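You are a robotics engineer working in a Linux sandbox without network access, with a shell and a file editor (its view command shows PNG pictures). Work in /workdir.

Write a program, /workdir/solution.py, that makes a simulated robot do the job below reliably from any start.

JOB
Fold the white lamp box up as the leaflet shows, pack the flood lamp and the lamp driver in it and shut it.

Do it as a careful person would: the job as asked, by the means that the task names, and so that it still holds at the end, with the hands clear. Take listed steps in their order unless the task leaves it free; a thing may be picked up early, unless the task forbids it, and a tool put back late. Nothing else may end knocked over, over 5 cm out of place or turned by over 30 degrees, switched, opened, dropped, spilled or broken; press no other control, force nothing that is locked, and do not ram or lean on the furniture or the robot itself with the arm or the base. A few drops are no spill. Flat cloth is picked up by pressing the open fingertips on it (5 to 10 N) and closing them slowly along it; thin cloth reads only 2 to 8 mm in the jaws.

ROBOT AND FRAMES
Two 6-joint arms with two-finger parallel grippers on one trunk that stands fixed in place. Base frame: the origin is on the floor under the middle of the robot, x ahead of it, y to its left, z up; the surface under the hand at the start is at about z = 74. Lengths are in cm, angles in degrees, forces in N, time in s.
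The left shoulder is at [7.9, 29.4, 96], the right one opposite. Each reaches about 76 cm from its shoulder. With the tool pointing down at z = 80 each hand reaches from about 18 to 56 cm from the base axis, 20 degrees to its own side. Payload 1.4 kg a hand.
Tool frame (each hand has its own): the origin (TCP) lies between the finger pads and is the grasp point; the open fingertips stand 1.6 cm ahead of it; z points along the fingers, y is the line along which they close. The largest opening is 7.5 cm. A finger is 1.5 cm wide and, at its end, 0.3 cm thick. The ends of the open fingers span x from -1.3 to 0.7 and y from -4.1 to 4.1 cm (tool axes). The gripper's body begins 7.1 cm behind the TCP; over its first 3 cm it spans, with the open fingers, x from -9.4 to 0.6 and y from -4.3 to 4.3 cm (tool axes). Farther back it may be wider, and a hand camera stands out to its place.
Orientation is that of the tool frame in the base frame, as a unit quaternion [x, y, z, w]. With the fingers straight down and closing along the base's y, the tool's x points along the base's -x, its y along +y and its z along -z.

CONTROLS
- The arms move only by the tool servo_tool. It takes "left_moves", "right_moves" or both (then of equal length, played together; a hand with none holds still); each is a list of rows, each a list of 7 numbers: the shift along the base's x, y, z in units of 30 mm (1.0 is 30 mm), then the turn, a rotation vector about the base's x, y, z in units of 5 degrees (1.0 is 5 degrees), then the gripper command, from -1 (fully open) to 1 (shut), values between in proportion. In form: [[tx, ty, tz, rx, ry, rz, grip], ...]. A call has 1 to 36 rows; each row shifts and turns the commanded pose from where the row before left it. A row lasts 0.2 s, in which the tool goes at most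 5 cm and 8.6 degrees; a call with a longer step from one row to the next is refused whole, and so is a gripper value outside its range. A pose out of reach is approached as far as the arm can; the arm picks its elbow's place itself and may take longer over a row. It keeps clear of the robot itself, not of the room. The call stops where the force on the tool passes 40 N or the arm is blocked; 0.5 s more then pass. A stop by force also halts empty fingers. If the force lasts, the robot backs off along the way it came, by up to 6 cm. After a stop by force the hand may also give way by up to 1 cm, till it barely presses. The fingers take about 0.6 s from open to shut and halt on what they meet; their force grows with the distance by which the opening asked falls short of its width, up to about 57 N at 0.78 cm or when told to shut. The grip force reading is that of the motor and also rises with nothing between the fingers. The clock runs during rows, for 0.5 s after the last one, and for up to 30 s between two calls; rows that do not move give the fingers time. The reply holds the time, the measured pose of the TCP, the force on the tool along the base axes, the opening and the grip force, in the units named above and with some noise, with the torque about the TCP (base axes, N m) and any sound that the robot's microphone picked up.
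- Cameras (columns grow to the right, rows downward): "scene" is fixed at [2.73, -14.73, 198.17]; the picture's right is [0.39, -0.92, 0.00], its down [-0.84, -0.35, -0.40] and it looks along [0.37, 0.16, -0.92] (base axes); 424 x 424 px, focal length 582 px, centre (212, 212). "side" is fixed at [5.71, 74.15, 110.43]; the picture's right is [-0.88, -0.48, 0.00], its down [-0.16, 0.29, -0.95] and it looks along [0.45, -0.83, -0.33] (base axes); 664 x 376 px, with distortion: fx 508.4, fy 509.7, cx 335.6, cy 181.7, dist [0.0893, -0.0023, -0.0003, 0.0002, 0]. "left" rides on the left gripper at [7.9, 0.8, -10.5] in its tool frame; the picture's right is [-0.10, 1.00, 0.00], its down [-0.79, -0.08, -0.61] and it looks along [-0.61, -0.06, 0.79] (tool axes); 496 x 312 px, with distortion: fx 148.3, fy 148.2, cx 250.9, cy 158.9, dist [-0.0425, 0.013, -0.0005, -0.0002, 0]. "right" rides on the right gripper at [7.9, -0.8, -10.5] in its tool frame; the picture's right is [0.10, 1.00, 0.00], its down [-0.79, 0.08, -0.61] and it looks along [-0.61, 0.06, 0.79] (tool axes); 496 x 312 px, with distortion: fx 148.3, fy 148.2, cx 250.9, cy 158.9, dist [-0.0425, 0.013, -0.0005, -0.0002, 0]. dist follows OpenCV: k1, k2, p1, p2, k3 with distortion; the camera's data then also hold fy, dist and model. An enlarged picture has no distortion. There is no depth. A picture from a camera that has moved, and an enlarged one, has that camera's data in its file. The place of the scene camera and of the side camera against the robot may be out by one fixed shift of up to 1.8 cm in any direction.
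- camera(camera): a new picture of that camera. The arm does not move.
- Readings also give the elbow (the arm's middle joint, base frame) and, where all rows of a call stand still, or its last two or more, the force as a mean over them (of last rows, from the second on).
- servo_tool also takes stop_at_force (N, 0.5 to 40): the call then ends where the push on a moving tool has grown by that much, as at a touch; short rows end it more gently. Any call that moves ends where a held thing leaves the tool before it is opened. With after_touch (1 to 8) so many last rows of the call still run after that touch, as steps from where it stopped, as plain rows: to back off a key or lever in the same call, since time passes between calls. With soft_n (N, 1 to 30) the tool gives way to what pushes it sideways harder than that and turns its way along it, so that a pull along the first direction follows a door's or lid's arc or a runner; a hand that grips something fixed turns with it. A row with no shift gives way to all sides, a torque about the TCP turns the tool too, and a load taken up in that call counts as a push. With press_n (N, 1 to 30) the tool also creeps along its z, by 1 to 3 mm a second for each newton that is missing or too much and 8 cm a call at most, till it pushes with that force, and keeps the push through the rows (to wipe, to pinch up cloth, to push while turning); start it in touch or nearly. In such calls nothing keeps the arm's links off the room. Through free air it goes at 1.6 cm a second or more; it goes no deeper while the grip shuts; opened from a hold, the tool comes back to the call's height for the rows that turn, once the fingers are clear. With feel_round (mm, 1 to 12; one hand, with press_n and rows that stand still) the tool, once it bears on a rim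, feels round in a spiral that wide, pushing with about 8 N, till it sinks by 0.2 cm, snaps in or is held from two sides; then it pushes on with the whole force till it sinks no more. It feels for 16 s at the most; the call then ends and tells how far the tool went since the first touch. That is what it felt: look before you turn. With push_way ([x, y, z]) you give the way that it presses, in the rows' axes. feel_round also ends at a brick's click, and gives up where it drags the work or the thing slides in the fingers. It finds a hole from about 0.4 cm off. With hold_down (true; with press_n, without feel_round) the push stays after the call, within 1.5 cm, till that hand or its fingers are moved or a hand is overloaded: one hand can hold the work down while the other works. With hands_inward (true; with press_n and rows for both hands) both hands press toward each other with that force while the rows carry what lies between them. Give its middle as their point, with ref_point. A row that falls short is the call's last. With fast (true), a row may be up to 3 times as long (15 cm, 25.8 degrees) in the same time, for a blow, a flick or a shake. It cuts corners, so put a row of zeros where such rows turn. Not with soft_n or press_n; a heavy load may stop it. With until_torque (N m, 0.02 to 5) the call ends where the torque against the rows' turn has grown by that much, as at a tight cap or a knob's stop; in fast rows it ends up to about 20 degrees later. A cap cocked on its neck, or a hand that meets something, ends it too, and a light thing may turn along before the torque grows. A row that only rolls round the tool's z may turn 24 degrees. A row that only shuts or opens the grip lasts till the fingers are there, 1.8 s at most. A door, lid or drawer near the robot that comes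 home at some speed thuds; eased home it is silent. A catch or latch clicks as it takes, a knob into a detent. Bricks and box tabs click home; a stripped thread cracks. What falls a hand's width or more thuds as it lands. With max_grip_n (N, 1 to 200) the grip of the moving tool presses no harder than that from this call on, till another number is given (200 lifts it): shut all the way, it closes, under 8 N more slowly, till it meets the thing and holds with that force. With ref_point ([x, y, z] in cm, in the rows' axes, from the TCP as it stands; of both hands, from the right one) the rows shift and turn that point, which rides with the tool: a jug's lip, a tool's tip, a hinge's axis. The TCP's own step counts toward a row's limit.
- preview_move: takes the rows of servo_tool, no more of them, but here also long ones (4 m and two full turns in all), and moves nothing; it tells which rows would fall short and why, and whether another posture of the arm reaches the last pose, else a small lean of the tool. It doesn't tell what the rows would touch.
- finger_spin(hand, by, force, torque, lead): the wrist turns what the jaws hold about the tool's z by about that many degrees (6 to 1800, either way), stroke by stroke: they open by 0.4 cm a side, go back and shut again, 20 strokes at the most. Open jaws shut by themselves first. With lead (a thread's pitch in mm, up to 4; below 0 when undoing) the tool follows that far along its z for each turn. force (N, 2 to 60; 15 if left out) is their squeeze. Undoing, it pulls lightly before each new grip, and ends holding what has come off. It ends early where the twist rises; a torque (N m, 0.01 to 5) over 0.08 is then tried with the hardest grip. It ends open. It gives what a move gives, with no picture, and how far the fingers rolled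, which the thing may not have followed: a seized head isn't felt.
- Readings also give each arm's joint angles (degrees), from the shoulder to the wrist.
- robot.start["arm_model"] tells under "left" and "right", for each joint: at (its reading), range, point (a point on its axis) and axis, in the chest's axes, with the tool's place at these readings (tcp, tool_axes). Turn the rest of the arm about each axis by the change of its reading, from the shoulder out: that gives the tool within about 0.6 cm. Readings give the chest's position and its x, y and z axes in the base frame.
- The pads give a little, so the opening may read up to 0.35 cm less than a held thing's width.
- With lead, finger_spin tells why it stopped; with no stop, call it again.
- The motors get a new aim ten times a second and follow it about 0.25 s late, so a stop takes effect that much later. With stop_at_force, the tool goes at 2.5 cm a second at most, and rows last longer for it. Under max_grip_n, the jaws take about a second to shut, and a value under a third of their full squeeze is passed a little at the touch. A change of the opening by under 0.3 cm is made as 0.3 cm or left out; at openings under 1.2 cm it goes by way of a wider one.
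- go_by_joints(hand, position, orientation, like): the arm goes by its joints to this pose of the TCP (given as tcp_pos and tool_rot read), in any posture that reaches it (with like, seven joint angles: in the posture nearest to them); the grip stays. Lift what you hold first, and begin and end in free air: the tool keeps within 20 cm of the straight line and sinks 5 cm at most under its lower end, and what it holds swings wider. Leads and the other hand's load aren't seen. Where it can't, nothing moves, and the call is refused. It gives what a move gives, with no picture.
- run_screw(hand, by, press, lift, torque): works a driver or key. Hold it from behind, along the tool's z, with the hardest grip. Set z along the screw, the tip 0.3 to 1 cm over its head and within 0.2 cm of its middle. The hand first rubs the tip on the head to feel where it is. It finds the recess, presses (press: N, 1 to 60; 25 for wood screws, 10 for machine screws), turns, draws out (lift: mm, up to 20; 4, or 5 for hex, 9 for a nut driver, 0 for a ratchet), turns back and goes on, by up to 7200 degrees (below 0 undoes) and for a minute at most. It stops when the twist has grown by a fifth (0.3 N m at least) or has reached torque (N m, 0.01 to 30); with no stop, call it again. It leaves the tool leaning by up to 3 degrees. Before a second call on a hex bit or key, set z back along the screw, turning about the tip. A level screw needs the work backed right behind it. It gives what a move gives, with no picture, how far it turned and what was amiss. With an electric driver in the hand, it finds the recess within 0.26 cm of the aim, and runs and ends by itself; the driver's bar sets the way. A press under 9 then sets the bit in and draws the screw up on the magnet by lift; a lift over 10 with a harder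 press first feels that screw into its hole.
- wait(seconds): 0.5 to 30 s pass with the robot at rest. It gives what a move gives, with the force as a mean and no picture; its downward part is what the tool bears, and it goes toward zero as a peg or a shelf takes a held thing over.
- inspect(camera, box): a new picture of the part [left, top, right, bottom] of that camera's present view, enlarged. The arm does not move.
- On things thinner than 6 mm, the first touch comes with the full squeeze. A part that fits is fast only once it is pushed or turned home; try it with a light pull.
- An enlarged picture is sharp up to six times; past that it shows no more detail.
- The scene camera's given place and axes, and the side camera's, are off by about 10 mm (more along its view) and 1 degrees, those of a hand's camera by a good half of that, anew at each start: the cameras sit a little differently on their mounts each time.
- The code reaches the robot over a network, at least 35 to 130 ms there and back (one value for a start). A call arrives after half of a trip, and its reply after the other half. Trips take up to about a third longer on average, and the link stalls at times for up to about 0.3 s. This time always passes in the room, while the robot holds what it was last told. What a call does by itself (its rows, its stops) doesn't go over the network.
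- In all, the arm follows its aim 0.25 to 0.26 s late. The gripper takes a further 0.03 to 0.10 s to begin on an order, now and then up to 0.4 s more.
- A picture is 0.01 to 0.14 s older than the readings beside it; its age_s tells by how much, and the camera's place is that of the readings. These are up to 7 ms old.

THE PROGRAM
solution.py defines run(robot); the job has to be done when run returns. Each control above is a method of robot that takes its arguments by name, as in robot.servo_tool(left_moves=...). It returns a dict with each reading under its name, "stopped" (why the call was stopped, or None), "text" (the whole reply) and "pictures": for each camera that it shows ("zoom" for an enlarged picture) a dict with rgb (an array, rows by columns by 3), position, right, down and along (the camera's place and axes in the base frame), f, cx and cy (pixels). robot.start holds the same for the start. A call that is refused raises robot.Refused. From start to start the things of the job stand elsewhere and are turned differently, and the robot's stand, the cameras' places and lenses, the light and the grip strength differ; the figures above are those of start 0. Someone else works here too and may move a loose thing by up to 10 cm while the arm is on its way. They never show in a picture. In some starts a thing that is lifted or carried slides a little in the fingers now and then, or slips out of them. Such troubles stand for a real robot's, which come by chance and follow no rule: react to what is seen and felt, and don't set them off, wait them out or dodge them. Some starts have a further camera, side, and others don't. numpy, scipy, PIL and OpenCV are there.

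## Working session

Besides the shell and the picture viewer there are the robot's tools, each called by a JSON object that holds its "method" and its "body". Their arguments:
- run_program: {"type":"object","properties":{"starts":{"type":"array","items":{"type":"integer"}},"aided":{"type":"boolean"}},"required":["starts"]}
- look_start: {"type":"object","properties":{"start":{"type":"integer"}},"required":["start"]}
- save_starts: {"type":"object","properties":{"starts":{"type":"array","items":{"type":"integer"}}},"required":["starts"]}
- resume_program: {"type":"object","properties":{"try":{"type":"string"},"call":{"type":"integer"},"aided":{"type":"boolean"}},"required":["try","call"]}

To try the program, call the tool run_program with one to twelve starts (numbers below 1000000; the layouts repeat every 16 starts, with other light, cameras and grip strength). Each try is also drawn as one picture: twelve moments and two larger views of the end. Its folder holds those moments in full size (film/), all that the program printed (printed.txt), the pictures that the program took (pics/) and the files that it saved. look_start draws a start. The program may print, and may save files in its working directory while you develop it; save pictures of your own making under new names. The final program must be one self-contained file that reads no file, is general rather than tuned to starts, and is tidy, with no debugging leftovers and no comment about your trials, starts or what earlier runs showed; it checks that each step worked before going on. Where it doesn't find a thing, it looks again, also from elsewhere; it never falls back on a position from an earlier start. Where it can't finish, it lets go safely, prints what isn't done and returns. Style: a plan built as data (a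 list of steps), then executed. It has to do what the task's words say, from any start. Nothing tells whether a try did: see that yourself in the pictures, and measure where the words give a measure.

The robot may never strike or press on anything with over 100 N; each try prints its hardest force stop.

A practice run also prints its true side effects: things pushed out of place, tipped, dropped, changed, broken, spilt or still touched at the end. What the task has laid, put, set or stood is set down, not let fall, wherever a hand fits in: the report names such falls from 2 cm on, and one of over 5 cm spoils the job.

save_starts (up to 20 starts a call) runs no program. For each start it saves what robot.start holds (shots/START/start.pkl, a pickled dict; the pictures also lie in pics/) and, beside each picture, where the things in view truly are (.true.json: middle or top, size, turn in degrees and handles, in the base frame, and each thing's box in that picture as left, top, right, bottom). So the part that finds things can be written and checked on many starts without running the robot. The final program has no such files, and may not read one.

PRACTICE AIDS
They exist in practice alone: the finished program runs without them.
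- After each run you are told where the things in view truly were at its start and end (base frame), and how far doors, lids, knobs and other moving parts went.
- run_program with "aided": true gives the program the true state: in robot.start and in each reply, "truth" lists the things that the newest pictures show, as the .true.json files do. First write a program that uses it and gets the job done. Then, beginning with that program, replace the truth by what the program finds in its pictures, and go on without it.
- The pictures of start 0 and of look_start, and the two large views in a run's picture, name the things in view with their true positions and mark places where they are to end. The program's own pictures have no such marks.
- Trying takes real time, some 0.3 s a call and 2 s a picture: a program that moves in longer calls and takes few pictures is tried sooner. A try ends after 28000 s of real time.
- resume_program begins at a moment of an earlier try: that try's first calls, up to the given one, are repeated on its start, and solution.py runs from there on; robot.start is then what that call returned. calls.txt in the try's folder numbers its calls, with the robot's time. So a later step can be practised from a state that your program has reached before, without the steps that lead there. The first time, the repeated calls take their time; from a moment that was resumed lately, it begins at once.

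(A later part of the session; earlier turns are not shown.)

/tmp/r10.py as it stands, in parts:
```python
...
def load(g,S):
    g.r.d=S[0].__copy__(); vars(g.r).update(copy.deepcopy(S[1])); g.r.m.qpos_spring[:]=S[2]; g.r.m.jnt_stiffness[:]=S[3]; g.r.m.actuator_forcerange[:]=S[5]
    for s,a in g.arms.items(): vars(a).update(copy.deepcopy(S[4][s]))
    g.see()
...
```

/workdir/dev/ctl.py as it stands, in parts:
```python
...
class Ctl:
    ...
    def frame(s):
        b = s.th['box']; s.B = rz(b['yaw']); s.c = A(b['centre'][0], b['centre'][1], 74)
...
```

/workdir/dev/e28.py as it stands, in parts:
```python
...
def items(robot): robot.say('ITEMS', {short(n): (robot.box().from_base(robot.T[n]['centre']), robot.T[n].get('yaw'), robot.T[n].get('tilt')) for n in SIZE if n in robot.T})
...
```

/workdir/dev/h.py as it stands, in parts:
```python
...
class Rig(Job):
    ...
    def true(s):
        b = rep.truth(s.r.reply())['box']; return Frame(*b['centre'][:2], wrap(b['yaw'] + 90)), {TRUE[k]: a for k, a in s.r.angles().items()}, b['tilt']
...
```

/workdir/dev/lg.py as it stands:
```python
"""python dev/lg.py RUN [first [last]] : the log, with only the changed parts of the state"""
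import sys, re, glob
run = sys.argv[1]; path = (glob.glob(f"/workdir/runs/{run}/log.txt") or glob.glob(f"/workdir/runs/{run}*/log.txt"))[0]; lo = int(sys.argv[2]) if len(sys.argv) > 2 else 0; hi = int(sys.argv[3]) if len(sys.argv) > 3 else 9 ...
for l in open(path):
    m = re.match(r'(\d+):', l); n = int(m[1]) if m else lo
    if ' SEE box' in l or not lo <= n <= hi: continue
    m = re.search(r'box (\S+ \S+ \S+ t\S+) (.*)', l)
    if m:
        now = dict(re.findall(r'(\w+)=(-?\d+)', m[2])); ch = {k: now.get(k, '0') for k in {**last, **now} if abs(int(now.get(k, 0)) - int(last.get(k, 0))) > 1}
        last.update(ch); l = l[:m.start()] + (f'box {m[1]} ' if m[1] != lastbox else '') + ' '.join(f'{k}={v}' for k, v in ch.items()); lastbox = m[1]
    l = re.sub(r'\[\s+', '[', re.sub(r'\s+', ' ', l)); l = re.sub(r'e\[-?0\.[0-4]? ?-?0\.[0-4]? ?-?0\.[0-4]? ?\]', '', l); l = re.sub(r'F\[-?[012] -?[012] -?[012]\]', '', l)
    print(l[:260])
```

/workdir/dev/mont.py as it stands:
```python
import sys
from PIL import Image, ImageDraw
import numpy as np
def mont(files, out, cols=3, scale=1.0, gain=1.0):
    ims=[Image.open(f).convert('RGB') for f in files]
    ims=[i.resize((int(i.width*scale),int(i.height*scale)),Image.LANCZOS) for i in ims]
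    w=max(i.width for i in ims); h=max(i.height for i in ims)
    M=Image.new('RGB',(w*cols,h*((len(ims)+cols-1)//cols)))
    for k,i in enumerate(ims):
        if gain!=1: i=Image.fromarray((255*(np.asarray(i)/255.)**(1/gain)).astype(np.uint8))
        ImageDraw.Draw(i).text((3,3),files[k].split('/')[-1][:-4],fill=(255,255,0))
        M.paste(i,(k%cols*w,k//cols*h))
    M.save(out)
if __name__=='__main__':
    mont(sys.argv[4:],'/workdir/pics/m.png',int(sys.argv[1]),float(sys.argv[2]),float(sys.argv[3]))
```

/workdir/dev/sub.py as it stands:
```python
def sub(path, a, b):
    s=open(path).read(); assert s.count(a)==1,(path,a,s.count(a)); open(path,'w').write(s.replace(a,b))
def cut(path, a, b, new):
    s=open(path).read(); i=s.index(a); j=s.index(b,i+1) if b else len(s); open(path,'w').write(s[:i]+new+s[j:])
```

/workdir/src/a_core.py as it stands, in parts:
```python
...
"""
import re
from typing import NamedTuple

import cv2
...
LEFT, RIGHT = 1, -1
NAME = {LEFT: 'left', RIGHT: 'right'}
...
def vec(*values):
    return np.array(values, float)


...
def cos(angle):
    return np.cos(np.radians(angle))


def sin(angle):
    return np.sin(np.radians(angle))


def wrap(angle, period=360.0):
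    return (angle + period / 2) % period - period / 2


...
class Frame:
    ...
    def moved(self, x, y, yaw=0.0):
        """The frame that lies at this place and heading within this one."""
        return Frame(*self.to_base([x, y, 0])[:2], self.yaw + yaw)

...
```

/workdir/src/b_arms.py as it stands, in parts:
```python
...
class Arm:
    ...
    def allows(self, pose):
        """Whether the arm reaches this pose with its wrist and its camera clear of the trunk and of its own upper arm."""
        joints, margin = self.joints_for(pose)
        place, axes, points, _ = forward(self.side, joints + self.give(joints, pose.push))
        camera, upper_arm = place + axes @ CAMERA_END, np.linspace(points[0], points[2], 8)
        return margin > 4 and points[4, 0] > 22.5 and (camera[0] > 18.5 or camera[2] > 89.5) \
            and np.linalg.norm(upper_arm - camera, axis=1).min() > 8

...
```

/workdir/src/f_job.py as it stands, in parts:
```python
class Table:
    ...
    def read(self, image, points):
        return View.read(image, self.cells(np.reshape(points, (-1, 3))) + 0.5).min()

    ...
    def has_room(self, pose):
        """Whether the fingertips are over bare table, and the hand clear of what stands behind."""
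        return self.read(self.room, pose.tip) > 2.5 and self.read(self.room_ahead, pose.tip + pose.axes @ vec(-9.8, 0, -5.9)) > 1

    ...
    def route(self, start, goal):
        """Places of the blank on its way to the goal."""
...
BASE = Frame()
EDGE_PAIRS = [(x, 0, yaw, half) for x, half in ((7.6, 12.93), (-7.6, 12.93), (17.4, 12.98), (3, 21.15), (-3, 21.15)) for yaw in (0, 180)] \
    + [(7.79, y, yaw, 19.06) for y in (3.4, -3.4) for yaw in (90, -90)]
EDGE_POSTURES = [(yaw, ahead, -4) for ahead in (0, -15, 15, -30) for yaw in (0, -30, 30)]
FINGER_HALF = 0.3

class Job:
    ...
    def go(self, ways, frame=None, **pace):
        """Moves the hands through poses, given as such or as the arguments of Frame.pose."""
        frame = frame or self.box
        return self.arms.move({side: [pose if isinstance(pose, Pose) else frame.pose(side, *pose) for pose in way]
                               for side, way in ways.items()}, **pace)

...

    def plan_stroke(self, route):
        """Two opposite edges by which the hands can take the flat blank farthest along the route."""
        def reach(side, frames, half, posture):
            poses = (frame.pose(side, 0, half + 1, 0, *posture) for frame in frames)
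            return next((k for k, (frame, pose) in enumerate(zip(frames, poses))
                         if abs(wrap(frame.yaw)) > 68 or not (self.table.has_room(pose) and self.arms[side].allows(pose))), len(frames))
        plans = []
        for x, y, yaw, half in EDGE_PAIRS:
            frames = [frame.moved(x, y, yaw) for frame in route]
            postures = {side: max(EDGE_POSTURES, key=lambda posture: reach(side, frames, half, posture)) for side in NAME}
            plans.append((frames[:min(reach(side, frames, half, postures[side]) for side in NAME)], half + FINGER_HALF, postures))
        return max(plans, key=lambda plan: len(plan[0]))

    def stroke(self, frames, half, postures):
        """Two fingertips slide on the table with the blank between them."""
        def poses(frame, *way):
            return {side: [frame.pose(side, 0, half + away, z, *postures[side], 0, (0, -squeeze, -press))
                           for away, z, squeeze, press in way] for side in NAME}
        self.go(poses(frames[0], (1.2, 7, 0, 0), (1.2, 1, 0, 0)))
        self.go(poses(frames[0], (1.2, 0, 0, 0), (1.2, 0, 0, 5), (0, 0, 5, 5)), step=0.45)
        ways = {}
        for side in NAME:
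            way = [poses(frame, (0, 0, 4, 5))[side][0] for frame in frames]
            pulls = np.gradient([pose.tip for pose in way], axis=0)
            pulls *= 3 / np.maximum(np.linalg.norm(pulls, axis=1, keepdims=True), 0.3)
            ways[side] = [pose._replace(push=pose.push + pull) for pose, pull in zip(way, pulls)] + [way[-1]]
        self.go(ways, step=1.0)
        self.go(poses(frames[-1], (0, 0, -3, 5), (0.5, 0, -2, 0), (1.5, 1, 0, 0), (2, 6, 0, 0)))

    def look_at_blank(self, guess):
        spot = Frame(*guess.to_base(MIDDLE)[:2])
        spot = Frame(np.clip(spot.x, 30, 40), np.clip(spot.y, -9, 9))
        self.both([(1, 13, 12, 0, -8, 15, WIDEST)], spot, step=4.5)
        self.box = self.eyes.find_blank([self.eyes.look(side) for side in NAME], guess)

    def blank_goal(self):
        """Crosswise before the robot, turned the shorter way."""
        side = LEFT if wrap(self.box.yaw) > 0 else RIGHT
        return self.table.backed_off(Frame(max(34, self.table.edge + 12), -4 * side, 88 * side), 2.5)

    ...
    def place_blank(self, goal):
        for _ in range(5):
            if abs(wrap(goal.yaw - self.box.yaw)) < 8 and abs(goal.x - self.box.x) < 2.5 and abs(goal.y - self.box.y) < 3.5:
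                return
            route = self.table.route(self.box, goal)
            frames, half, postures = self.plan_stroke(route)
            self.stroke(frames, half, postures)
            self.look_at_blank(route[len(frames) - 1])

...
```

```bash
cd /workdir && python dev/lg.py 035_start14 | cut -c1-200 | head -24; python - <<'EOF'
import json,glob
for s in range(16):
    T={}
    for p in glob.glob(f'shots/{s}/pics/000_*.true.json'):
        t=json.load(open(p)); 
        for x in (t['things'] if isinstance(t,dict) else t): T[x['name']]=x
    print(s,[(k.split()[-1],T[k].get('centre')[:2],T[k].get('yaw')) for k in ('white lamp box','flood lamp','lamp driver','leaflet') if k in T], [k for k in T if 'lamp' not in k and k!='leaflet'], 'side' if glob.glob(f'shots/{s}/pics/000_side.png') else '')
EOF
```

```text
1:2s l[31.9 16.8 19.9] r[32.1 -16.9 19.9] box 36.7 -0.6 -34 t0 
4:5s l[39. 8.6 13. ] r[38.7 -17.7 12.9] 
7:8s l[39.6 8.4 12.5]e[-0.4 0. -0.5] r[39.8 -17.6 12.7] 
10:10s l[41.9 11.1 13.7] r[41.8 -20.5 13.8] 
12:10s blank (36.7,-0.2,-32.4) true (36.7,-0.6,-34.0) edge 22.0 7 {'ld': ('(36.1,-27.6,-12.6)', [35.5, -28.2, 74.9]), 'fl': ('(47.7,22.8,68.4)', [47.8, 21.9, 75.2])} 
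12:10s goal (34.0,4.0,-88.0) 
13:13s r[14.3 -23.4 8.8] l[-17.2 17.7 15.9] 
16:14s r[13.3 -24.3 3.5]e[-1.1 -0.1 -0.5] 
17:17s r[14. -23.7 0.6] 
18:18s r[14.3 -23.5 2.4] 
19:19s r[20.5 -26. 2.5] 
20:22s r[20.4 -25.9 0.6] 
21:23s r[20.8 -25.7 9.2]e[0.6 -0.1 0.2] 
22:24s l[-3.7 24.9 8.7]e[-0.8 0. -0.3] r[8.9 -22.3 15.9] 
25:26s l[-3.8 24.8 3.8]e[-0.8 0.2 -0.2] 
26:28s l[-2.9 25.2 1. ] 
27:29s l[-3.5 25. 1.9]e[-0.4 0.2 -0.6] 
28:31s l[-15.3 29.8 2.3] 
29:33s l[-15. 30. 0.8] 
30:34s l[-14.8 30.3 9.2]e[0.5 0.3 0.2] 
30:34s parked [[57.1, 20.1, 75.2], [39.2, -33.6, 74.9]] 
31:38s l[-13.4 3.2 0.9]e[-0.6 0.2 -0.1] r[28. 3.1 0.9]e[-0.5 -0. -0.1] 
32:40s l[-11. 3.8 -0.2]e[0.7 0. -0.2]F[-5 3 4] r[27.4 3.2 0.1]F[7 -4 5] box 37.2 -1.1 -34 t0 
33:48s l[-7.3 13.7 -0.5]e[0.9 -0.5 -0.5]F[1 3 3] r[14.1 -17.8 0.1]e[0.8 0.2 0.1]F[1 -5 3] box 34.9 3.5 -89 t0 
0 [('box', [44.1, 5.0], -27.0), ('lamp', [42.2, 34.8], 115.0), ('driver', [49.5, -24.1], 42.0)] [] side
1 [('box', [42.6, -12.1], -43.0), ('lamp', [54.2, 28.6], 172.0), ('driver', [54.9, -35.1], -62.0)] ['red lead', 'red plug'] side
2 [('box', [36.3, -2.1], -51.0), ('lamp', [41.8, 35.8], 142.0), ('driver', [49.4, -25.0], -168.0)] [] side
3 [('box', [31.5, 3.3], -66.0), ('lamp', [40.8, 31.5], 168.0), ('driver', [44.3, -39.6], -80.0)] [] side
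4 [('box', [48.8, -4.7], 88.0), ('lamp', [42.3, 21.8], -126.0), ('driver', [29.7, -39.1], -69.0)] [] side
5 [('box', [37.8, -17.8], -47.0), ('lamp', [41.4, 29.4], 81.0), ('driver', [54.8, -50.3], -106.0)] ['red lead', 'red plug'] side
6 [('box', [36.3, -8.8], -78.0), ('lamp', [45.5, 28.2], -37.0), ('driver', [42.7, -39.7], -148.0)] ['red plug', 'red lead'] side
7 [('box', [43.9, 7.1], 126.0), ('lamp', [33.9, 31.2], -24.0), ('driver', [35.1, -21.2], -27.0)] [] side
8 [('box', [33.7, -17.4], 57.0), ('lamp', [47.3, 19.3], -116.0), ('driver', [44.1, -36.4], 110.0)] ['red plug', 'red lead'] side
9 [('box', [35.3, -16.3], -21.0), ('lamp', [30.5, 33.3], 168.0), ('driver', [45.9, -33.2], 118.0)] [] side
10 [('box', [24.9, -7.2], -111.0), ('lamp', [37.7, 33.8], 85.0), ('driver', [44.5, -26.8], 81.0)] [] side
11 [('box', [35.3, 7.7], -58.0), ('lamp', [22.6, 35.9], 154.0), ('driver', [29.8, -20.9], -42.0)] [] side
12 [('box', [27.2, -3.7], -135.0), ('lamp', [20.9, 25.4], -16.0), ('driver', [24.5, -43.1], 148.0)] [] side
13 [('box', [43.1, -17.1], -166.0), ('lamp', [36.1, 21.7], 57.0), ('driver', [56.2, -45.1], -107.0)] [] side
14 [('box', [36.7, -0.6], -124.0), ('lamp', [47.8, 21.9], 70.0), ('driver', [35.5, -28.2], 165.0)] ['red lead', 'red plug'] side
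15 [('box', [36.9, -1.8], -116.0), ('lamp', [42.6, 28.4], -130.0), ('driver', [55.9, -32.1], -120.0)] [] side
```

```bash
cd /workdir && python - <<'EOF'
import json,glob
for s in (1,5,6,8,14):
    for p in glob.glob(f'shots/{s}/pics/000_*.true.json'):
        t=json.load(open(p)); 
        for x in (t['things'] if isinstance(t,dict) else t):
            if 'red' in x['name']: print(s,p[-20:-10],x['name'],x.get('centre'),x.get('size'))
EOF
python dev/mont.py 4 1 1 shots/{1,5,6,8,10,12,13,4}/pics/000_scene.png
```

```text
1 s/000_side red lead [37.9, 66.9, 74.3] None
1 s/000_side red plug [47.2, 64.6, 74.6] [1.3, 1.3, 4.6]
1 s/000_side red plug [47.2, 69.3, 74.6] [1.3, 1.3, 4.6]
1 /000_scene red lead [37.9, 66.9, 74.3] None
1 /000_scene red plug [47.2, 64.6, 74.6] [1.3, 1.3, 4.6]
1 /000_scene red plug [47.2, 69.3, 74.6] [1.3, 1.3, 4.6]
1 /000_right red lead [37.9, 66.9, 74.3] None
1 /000_right red plug [47.2, 64.6, 74.6] [1.3, 1.3, 4.6]
1 /000_right red plug [47.2, 69.3, 74.6] [1.3, 1.3, 4.6]
1 s/000_left red lead [37.9, 66.9, 74.3] None
1 s/000_left red plug [47.2, 64.6, 74.6] [1.3, 1.3, 4.6]
1 s/000_left red plug [47.2, 69.3, 74.6] [1.3, 1.3, 4.6]
5 s/000_side red lead [32.9, 56.9, 74.3] None
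5 s/000_side red plug [42.2, 54.6, 74.6] [1.3, 1.3, 4.6]
5 /000_scene red lead [32.9, 56.9, 74.3] None
5 /000_scene red plug [42.2, 54.6, 74.6] [1.3, 1.3, 4.6]
5 /000_right red lead [32.9, 56.9, 74.3] None
5 /000_right red plug [42.2, 54.6, 74.6] [1.3, 1.3, 4.6]
5 s/000_left red lead [32.9, 56.9, 74.3] None
5 s/000_left red plug [42.2, 54.6, 74.6] [1.3, 1.3, 4.6]
6 s/000_side red plug [37.2, 54.6, 74.6] [1.3, 1.3, 4.6]
6 s/000_side red lead [27.9, 56.9, 74.3] None
6 s/000_side red plug [37.2, 59.3, 74.6] [1.3, 1.3, 4.6]
6 /000_scene red plug [37.2, 54.6, 74.6] [1.3, 1.3, 4.6]
6 /000_scene red lead [27.9, 56.9, 74.3] None
6 /000_scene red plug [37.2, 59.3, 74.6] [1.3, 1.3, 4.6]
6 /000_right red plug [37.2, 54.6, 74.6] [1.3, 1.3, 4.6]
6 /000_right red lead [27.9, 56.9, 74.3] None
6 /000_right red plug [37.2, 59.3, 74.6] [1.3, 1.3, 4.6]
6 s/000_left red plug [37.2, 54.6, 74.6] [1.3, 1.3, 4.6]
6 s/000_left red lead [27.9, 56.9, 74.3] None
6 s/000_left red plug [37.2, 59.3, 74.6] [1.3, 1.3, 4.6]
8 s/000_side red plug [37.2, 49.6, 74.6] [1.3, 1.3, 4.6]
8 s/000_side red lead [27.9, 51.9, 74.3] None
8 s/000_side red plug [37.2, 54.3, 74.6] [1.3, 1.3, 4.6]
8 /000_scene red plug [37.2, 49.6, 74.6] [1.3, 1.3, 4.6]
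8 /000_scene red lead [27.9, 51.9, 74.3] None
8 /000_scene red plug [37.2, 54.3, 74.6] [1.3, 1.3, 4.6]
8 /000_right red plug [37.2, 49.6, 74.6] [1.3, 1.3, 4.6]
8 /000_right red lead [27.9, 51.9, 74.3] None
8 /000_right red plug [37.2, 54.3, 74.6] [1.3, 1.3, 4.6]
8 s/000_left red plug [37.2, 49.6, 74.6] [1.3, 1.3, 4.6]
8 s/000_left red lead [27.9, 51.9, 74.3] None
8 s/000_left red plug [37.2, 54.3, 74.6] [1.3, 1.3, 4.6]
14 s/000_side red lead [32.9, 66.9, 74.3] None
14 s/000_side red plug [42.2, 64.6, 74.6] [1.3, 1.3, 4.6]
14 /000_scene red lead [32.9, 66.9, 74.3] None
14 /000_scene red plug [42.2, 64.6, 74.6] [1.3, 1.3, 4.6]
14 /000_right red lead [32.9, 66.9, 74.3] None
14 /000_right red plug [42.2, 64.6, 74.6] [1.3, 1.3, 4.6]
14 s/000_left red lead [32.9, 66.9, 74.3] None
14 s/000_left red plug [42.2, 64.6, 74.6] [1.3, 1.3, 4.6]
```

View /workdir/pics/m.png

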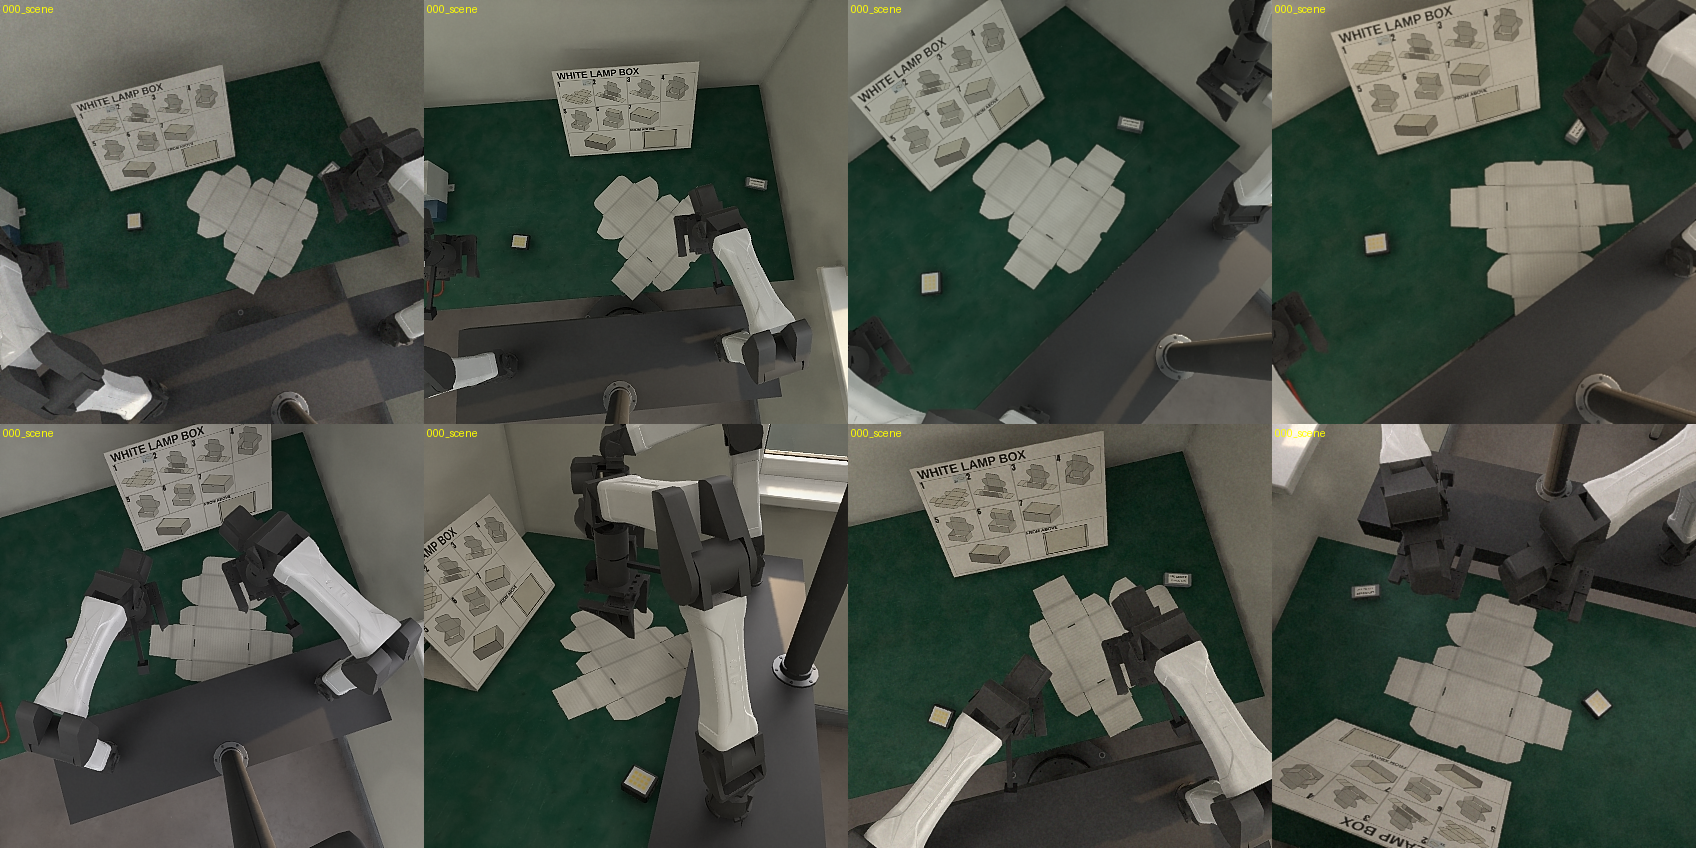

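```bash
cd /workdir
python - <<'EOF'
exec(open('dev/sub.py').read())
cut('src/f_job.py','EDGE_PAIRS =','FINGER_HALF =','''NOOKS = [(vec(x, side * y, 0), vec(cos(opening), side * sin(opening), 0)) for side in NAME
         for x, y, opening in ((5.65, 13.45, 45), (-5.65, 13.45, 135), (11.65, 10, 84), (21.65, 7.8, 50))] + [(vec(-10.7, 0, 0), vec(-1, 0, 0))]
STROKE_POSTURES = [(yaw, ahead, -3) for ahead in (0, -15, 15, -30) for yaw in (0, -30, 30)]
''')
cut('src/f_job.py','    def plan_stroke','    def look_at_blank','''    def plan_stroke(self, route):
        """Two opposite nooks in the flat blank's outline by which the hands can take it farthest along the route."""
        def reach(side, frames, half, posture):
            poses = (frame.pose(side, 0, half + 0.5, 0, *posture) for frame in frames)
            return next((k for k, (frame, pose) in enumerate(zip(frames, poses))
                         if abs(wrap(frame.yaw)) > 68 or not (self.table.has_room(pose) and self.arms[side].allows(pose))), len(frames))
        plans = []
        for (left, left_opening), (right, right_opening) in permutations(NOOKS, 2):
            half = np.linalg.norm(left - right) / 2
            line = (left - right) / (2 * half)
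            if half < 11 or min(line @ left_opening, -line @ right_opening) < cos(40):
                continue
            yaw = np.degrees(np.arctan2(-line[0], line[1]))
            frames = [frame.moved(*(left + right)[:2] / 2, yaw) for frame in route]
            postures = {side: max(STROKE_POSTURES, key=lambda posture: reach(side, frames, half, posture)) for side in NAME}
            openings = {LEFT: route[0].axes @ left_opening, RIGHT: route[0].axes @ right_opening}
            plans.append((frames[:min(reach(side, frames, half, postures[side]) for side in NAME)], half, postures, openings))
        return max(plans, key=lambda plan: (len(plan[0]), -max((abs(wrap(frame.yaw)) for frame in plan[0]), default=0)))

    def stroke(self, frames, half, postures, openings):
        """Two fingertips slide on the table with the blank between them."""
        def pose(side, frame, squeeze, press, away=0.0, z=0.0):
            seated = frame.pose(side, 0, half, z, *postures[side], 0, (0, -squeeze, -press))
            return seated._replace(tip=seated.tip + away * openings[side])
        self.go({side: [pose(side, frames[0], 0, 0, 2, z) for z in (7, 1)] for side in NAME})
        self.go({side: [pose(side, frames[0], *stage) for stage in ((0, 0, 2), (0, 5, 2), (5, 5, 0))] for side in NAME}, step=0.45)
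        ways = {}
        for side in NAME:
            way = [pose(side, frame, 4, 5) for frame in frames]
            pulls = np.gradient([pose.tip for pose in way], axis=0)
            pulls *= 3 / np.maximum(np.linalg.norm(pulls, axis=1, keepdims=True), 0.3)
            ways[side] = [pose._replace(push=pose.push + pull) for pose, pull in zip(way, pulls)] + [way[-1]]
        self.go(ways, step=1.0)
        now = {side: arm.pose() for side, arm in self.arms.items()}
        line = (now[LEFT].tip - now[RIGHT].tip) / (2 * half)
        self.go({side: [pose._replace(tip=pose.tip + side * away * line + vec(0, 0, up)) for away, up in ((0.5, 0), (1.5, 0.8), (2, 6))]
                 for side, pose in now.items()}, step=1.5)

''')
sub('src/f_job.py','''            frames, half, postures = self.plan_stroke(route)
            self.stroke(frames, half, postures)
''','''            frames, *grip = self.plan_stroke(route)
            self.stroke(frames, *grip)
''')
sub('src/a_core.py','import re\n','import re\nfrom itertools import permutations\n')
EOF
cat > /tmp/p1.py <<'EOF'
import pickle,glob,sys
for p in sorted(glob.glob('/workdir/src/*.py')): exec(compile(open(p).read(), p, 'exec'))
for (l,lo),(r,ro) in permutations(NOOKS,2):
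    half=np.linalg.norm(l-r)/2; line=(l-r)/2/half
    if half>=11 and min(line@lo,-line@ro)>=cos(40) and line[1]>=0: print(l,r,round(half,1),round(np.degrees(np.arctan2(-line[0],line[1]))))
EOF
python /tmp/p1.py; cat dev/build.py
```

```text
[ 5.65 13.45  0.  ] [ -5.65 -13.45   0.  ] 14.6 -23
[-5.65 13.45  0.  ] [  5.65 -13.45   0.  ] 14.6 23
[-5.65 13.45  0.  ] [ 11.65 -10.     0.  ] 14.6 36
[-5.65 13.45  0.  ] [21.65 -7.8   0.  ] 17.3 52
[11.65 10.    0.  ] [ -5.65 -13.45   0.  ] 14.6 -36
[21.65  7.8   0.  ] [ -5.65 -13.45   0.  ] 17.3 -52
[21.65  7.8   0.  ] [-10.7   0.    0. ] 16.6 -76
[-10.7   0.    0. ] [21.65 -7.8   0.  ] 16.6 76
"""python dev/build.py [experiment] : solution.py = src parts (+ dev tools + experiment)"""
import sys, glob
parts = sorted(glob.glob('/workdir/src/*.py'))
if len(sys.argv) > 1: parts = [p for p in parts if 'z_run' not in p] + ['/workdir/dev/tools.py', f'/workdir/dev/{sys.argv[1]}.py']
open('/workdir/solution.py', 'w').write('\n\n\n'.join(open(p).read().strip('\n') for p in parts) + '\n')
compile(open('/workdir/solution.py').read(), 'solution.py', 'exec')
```

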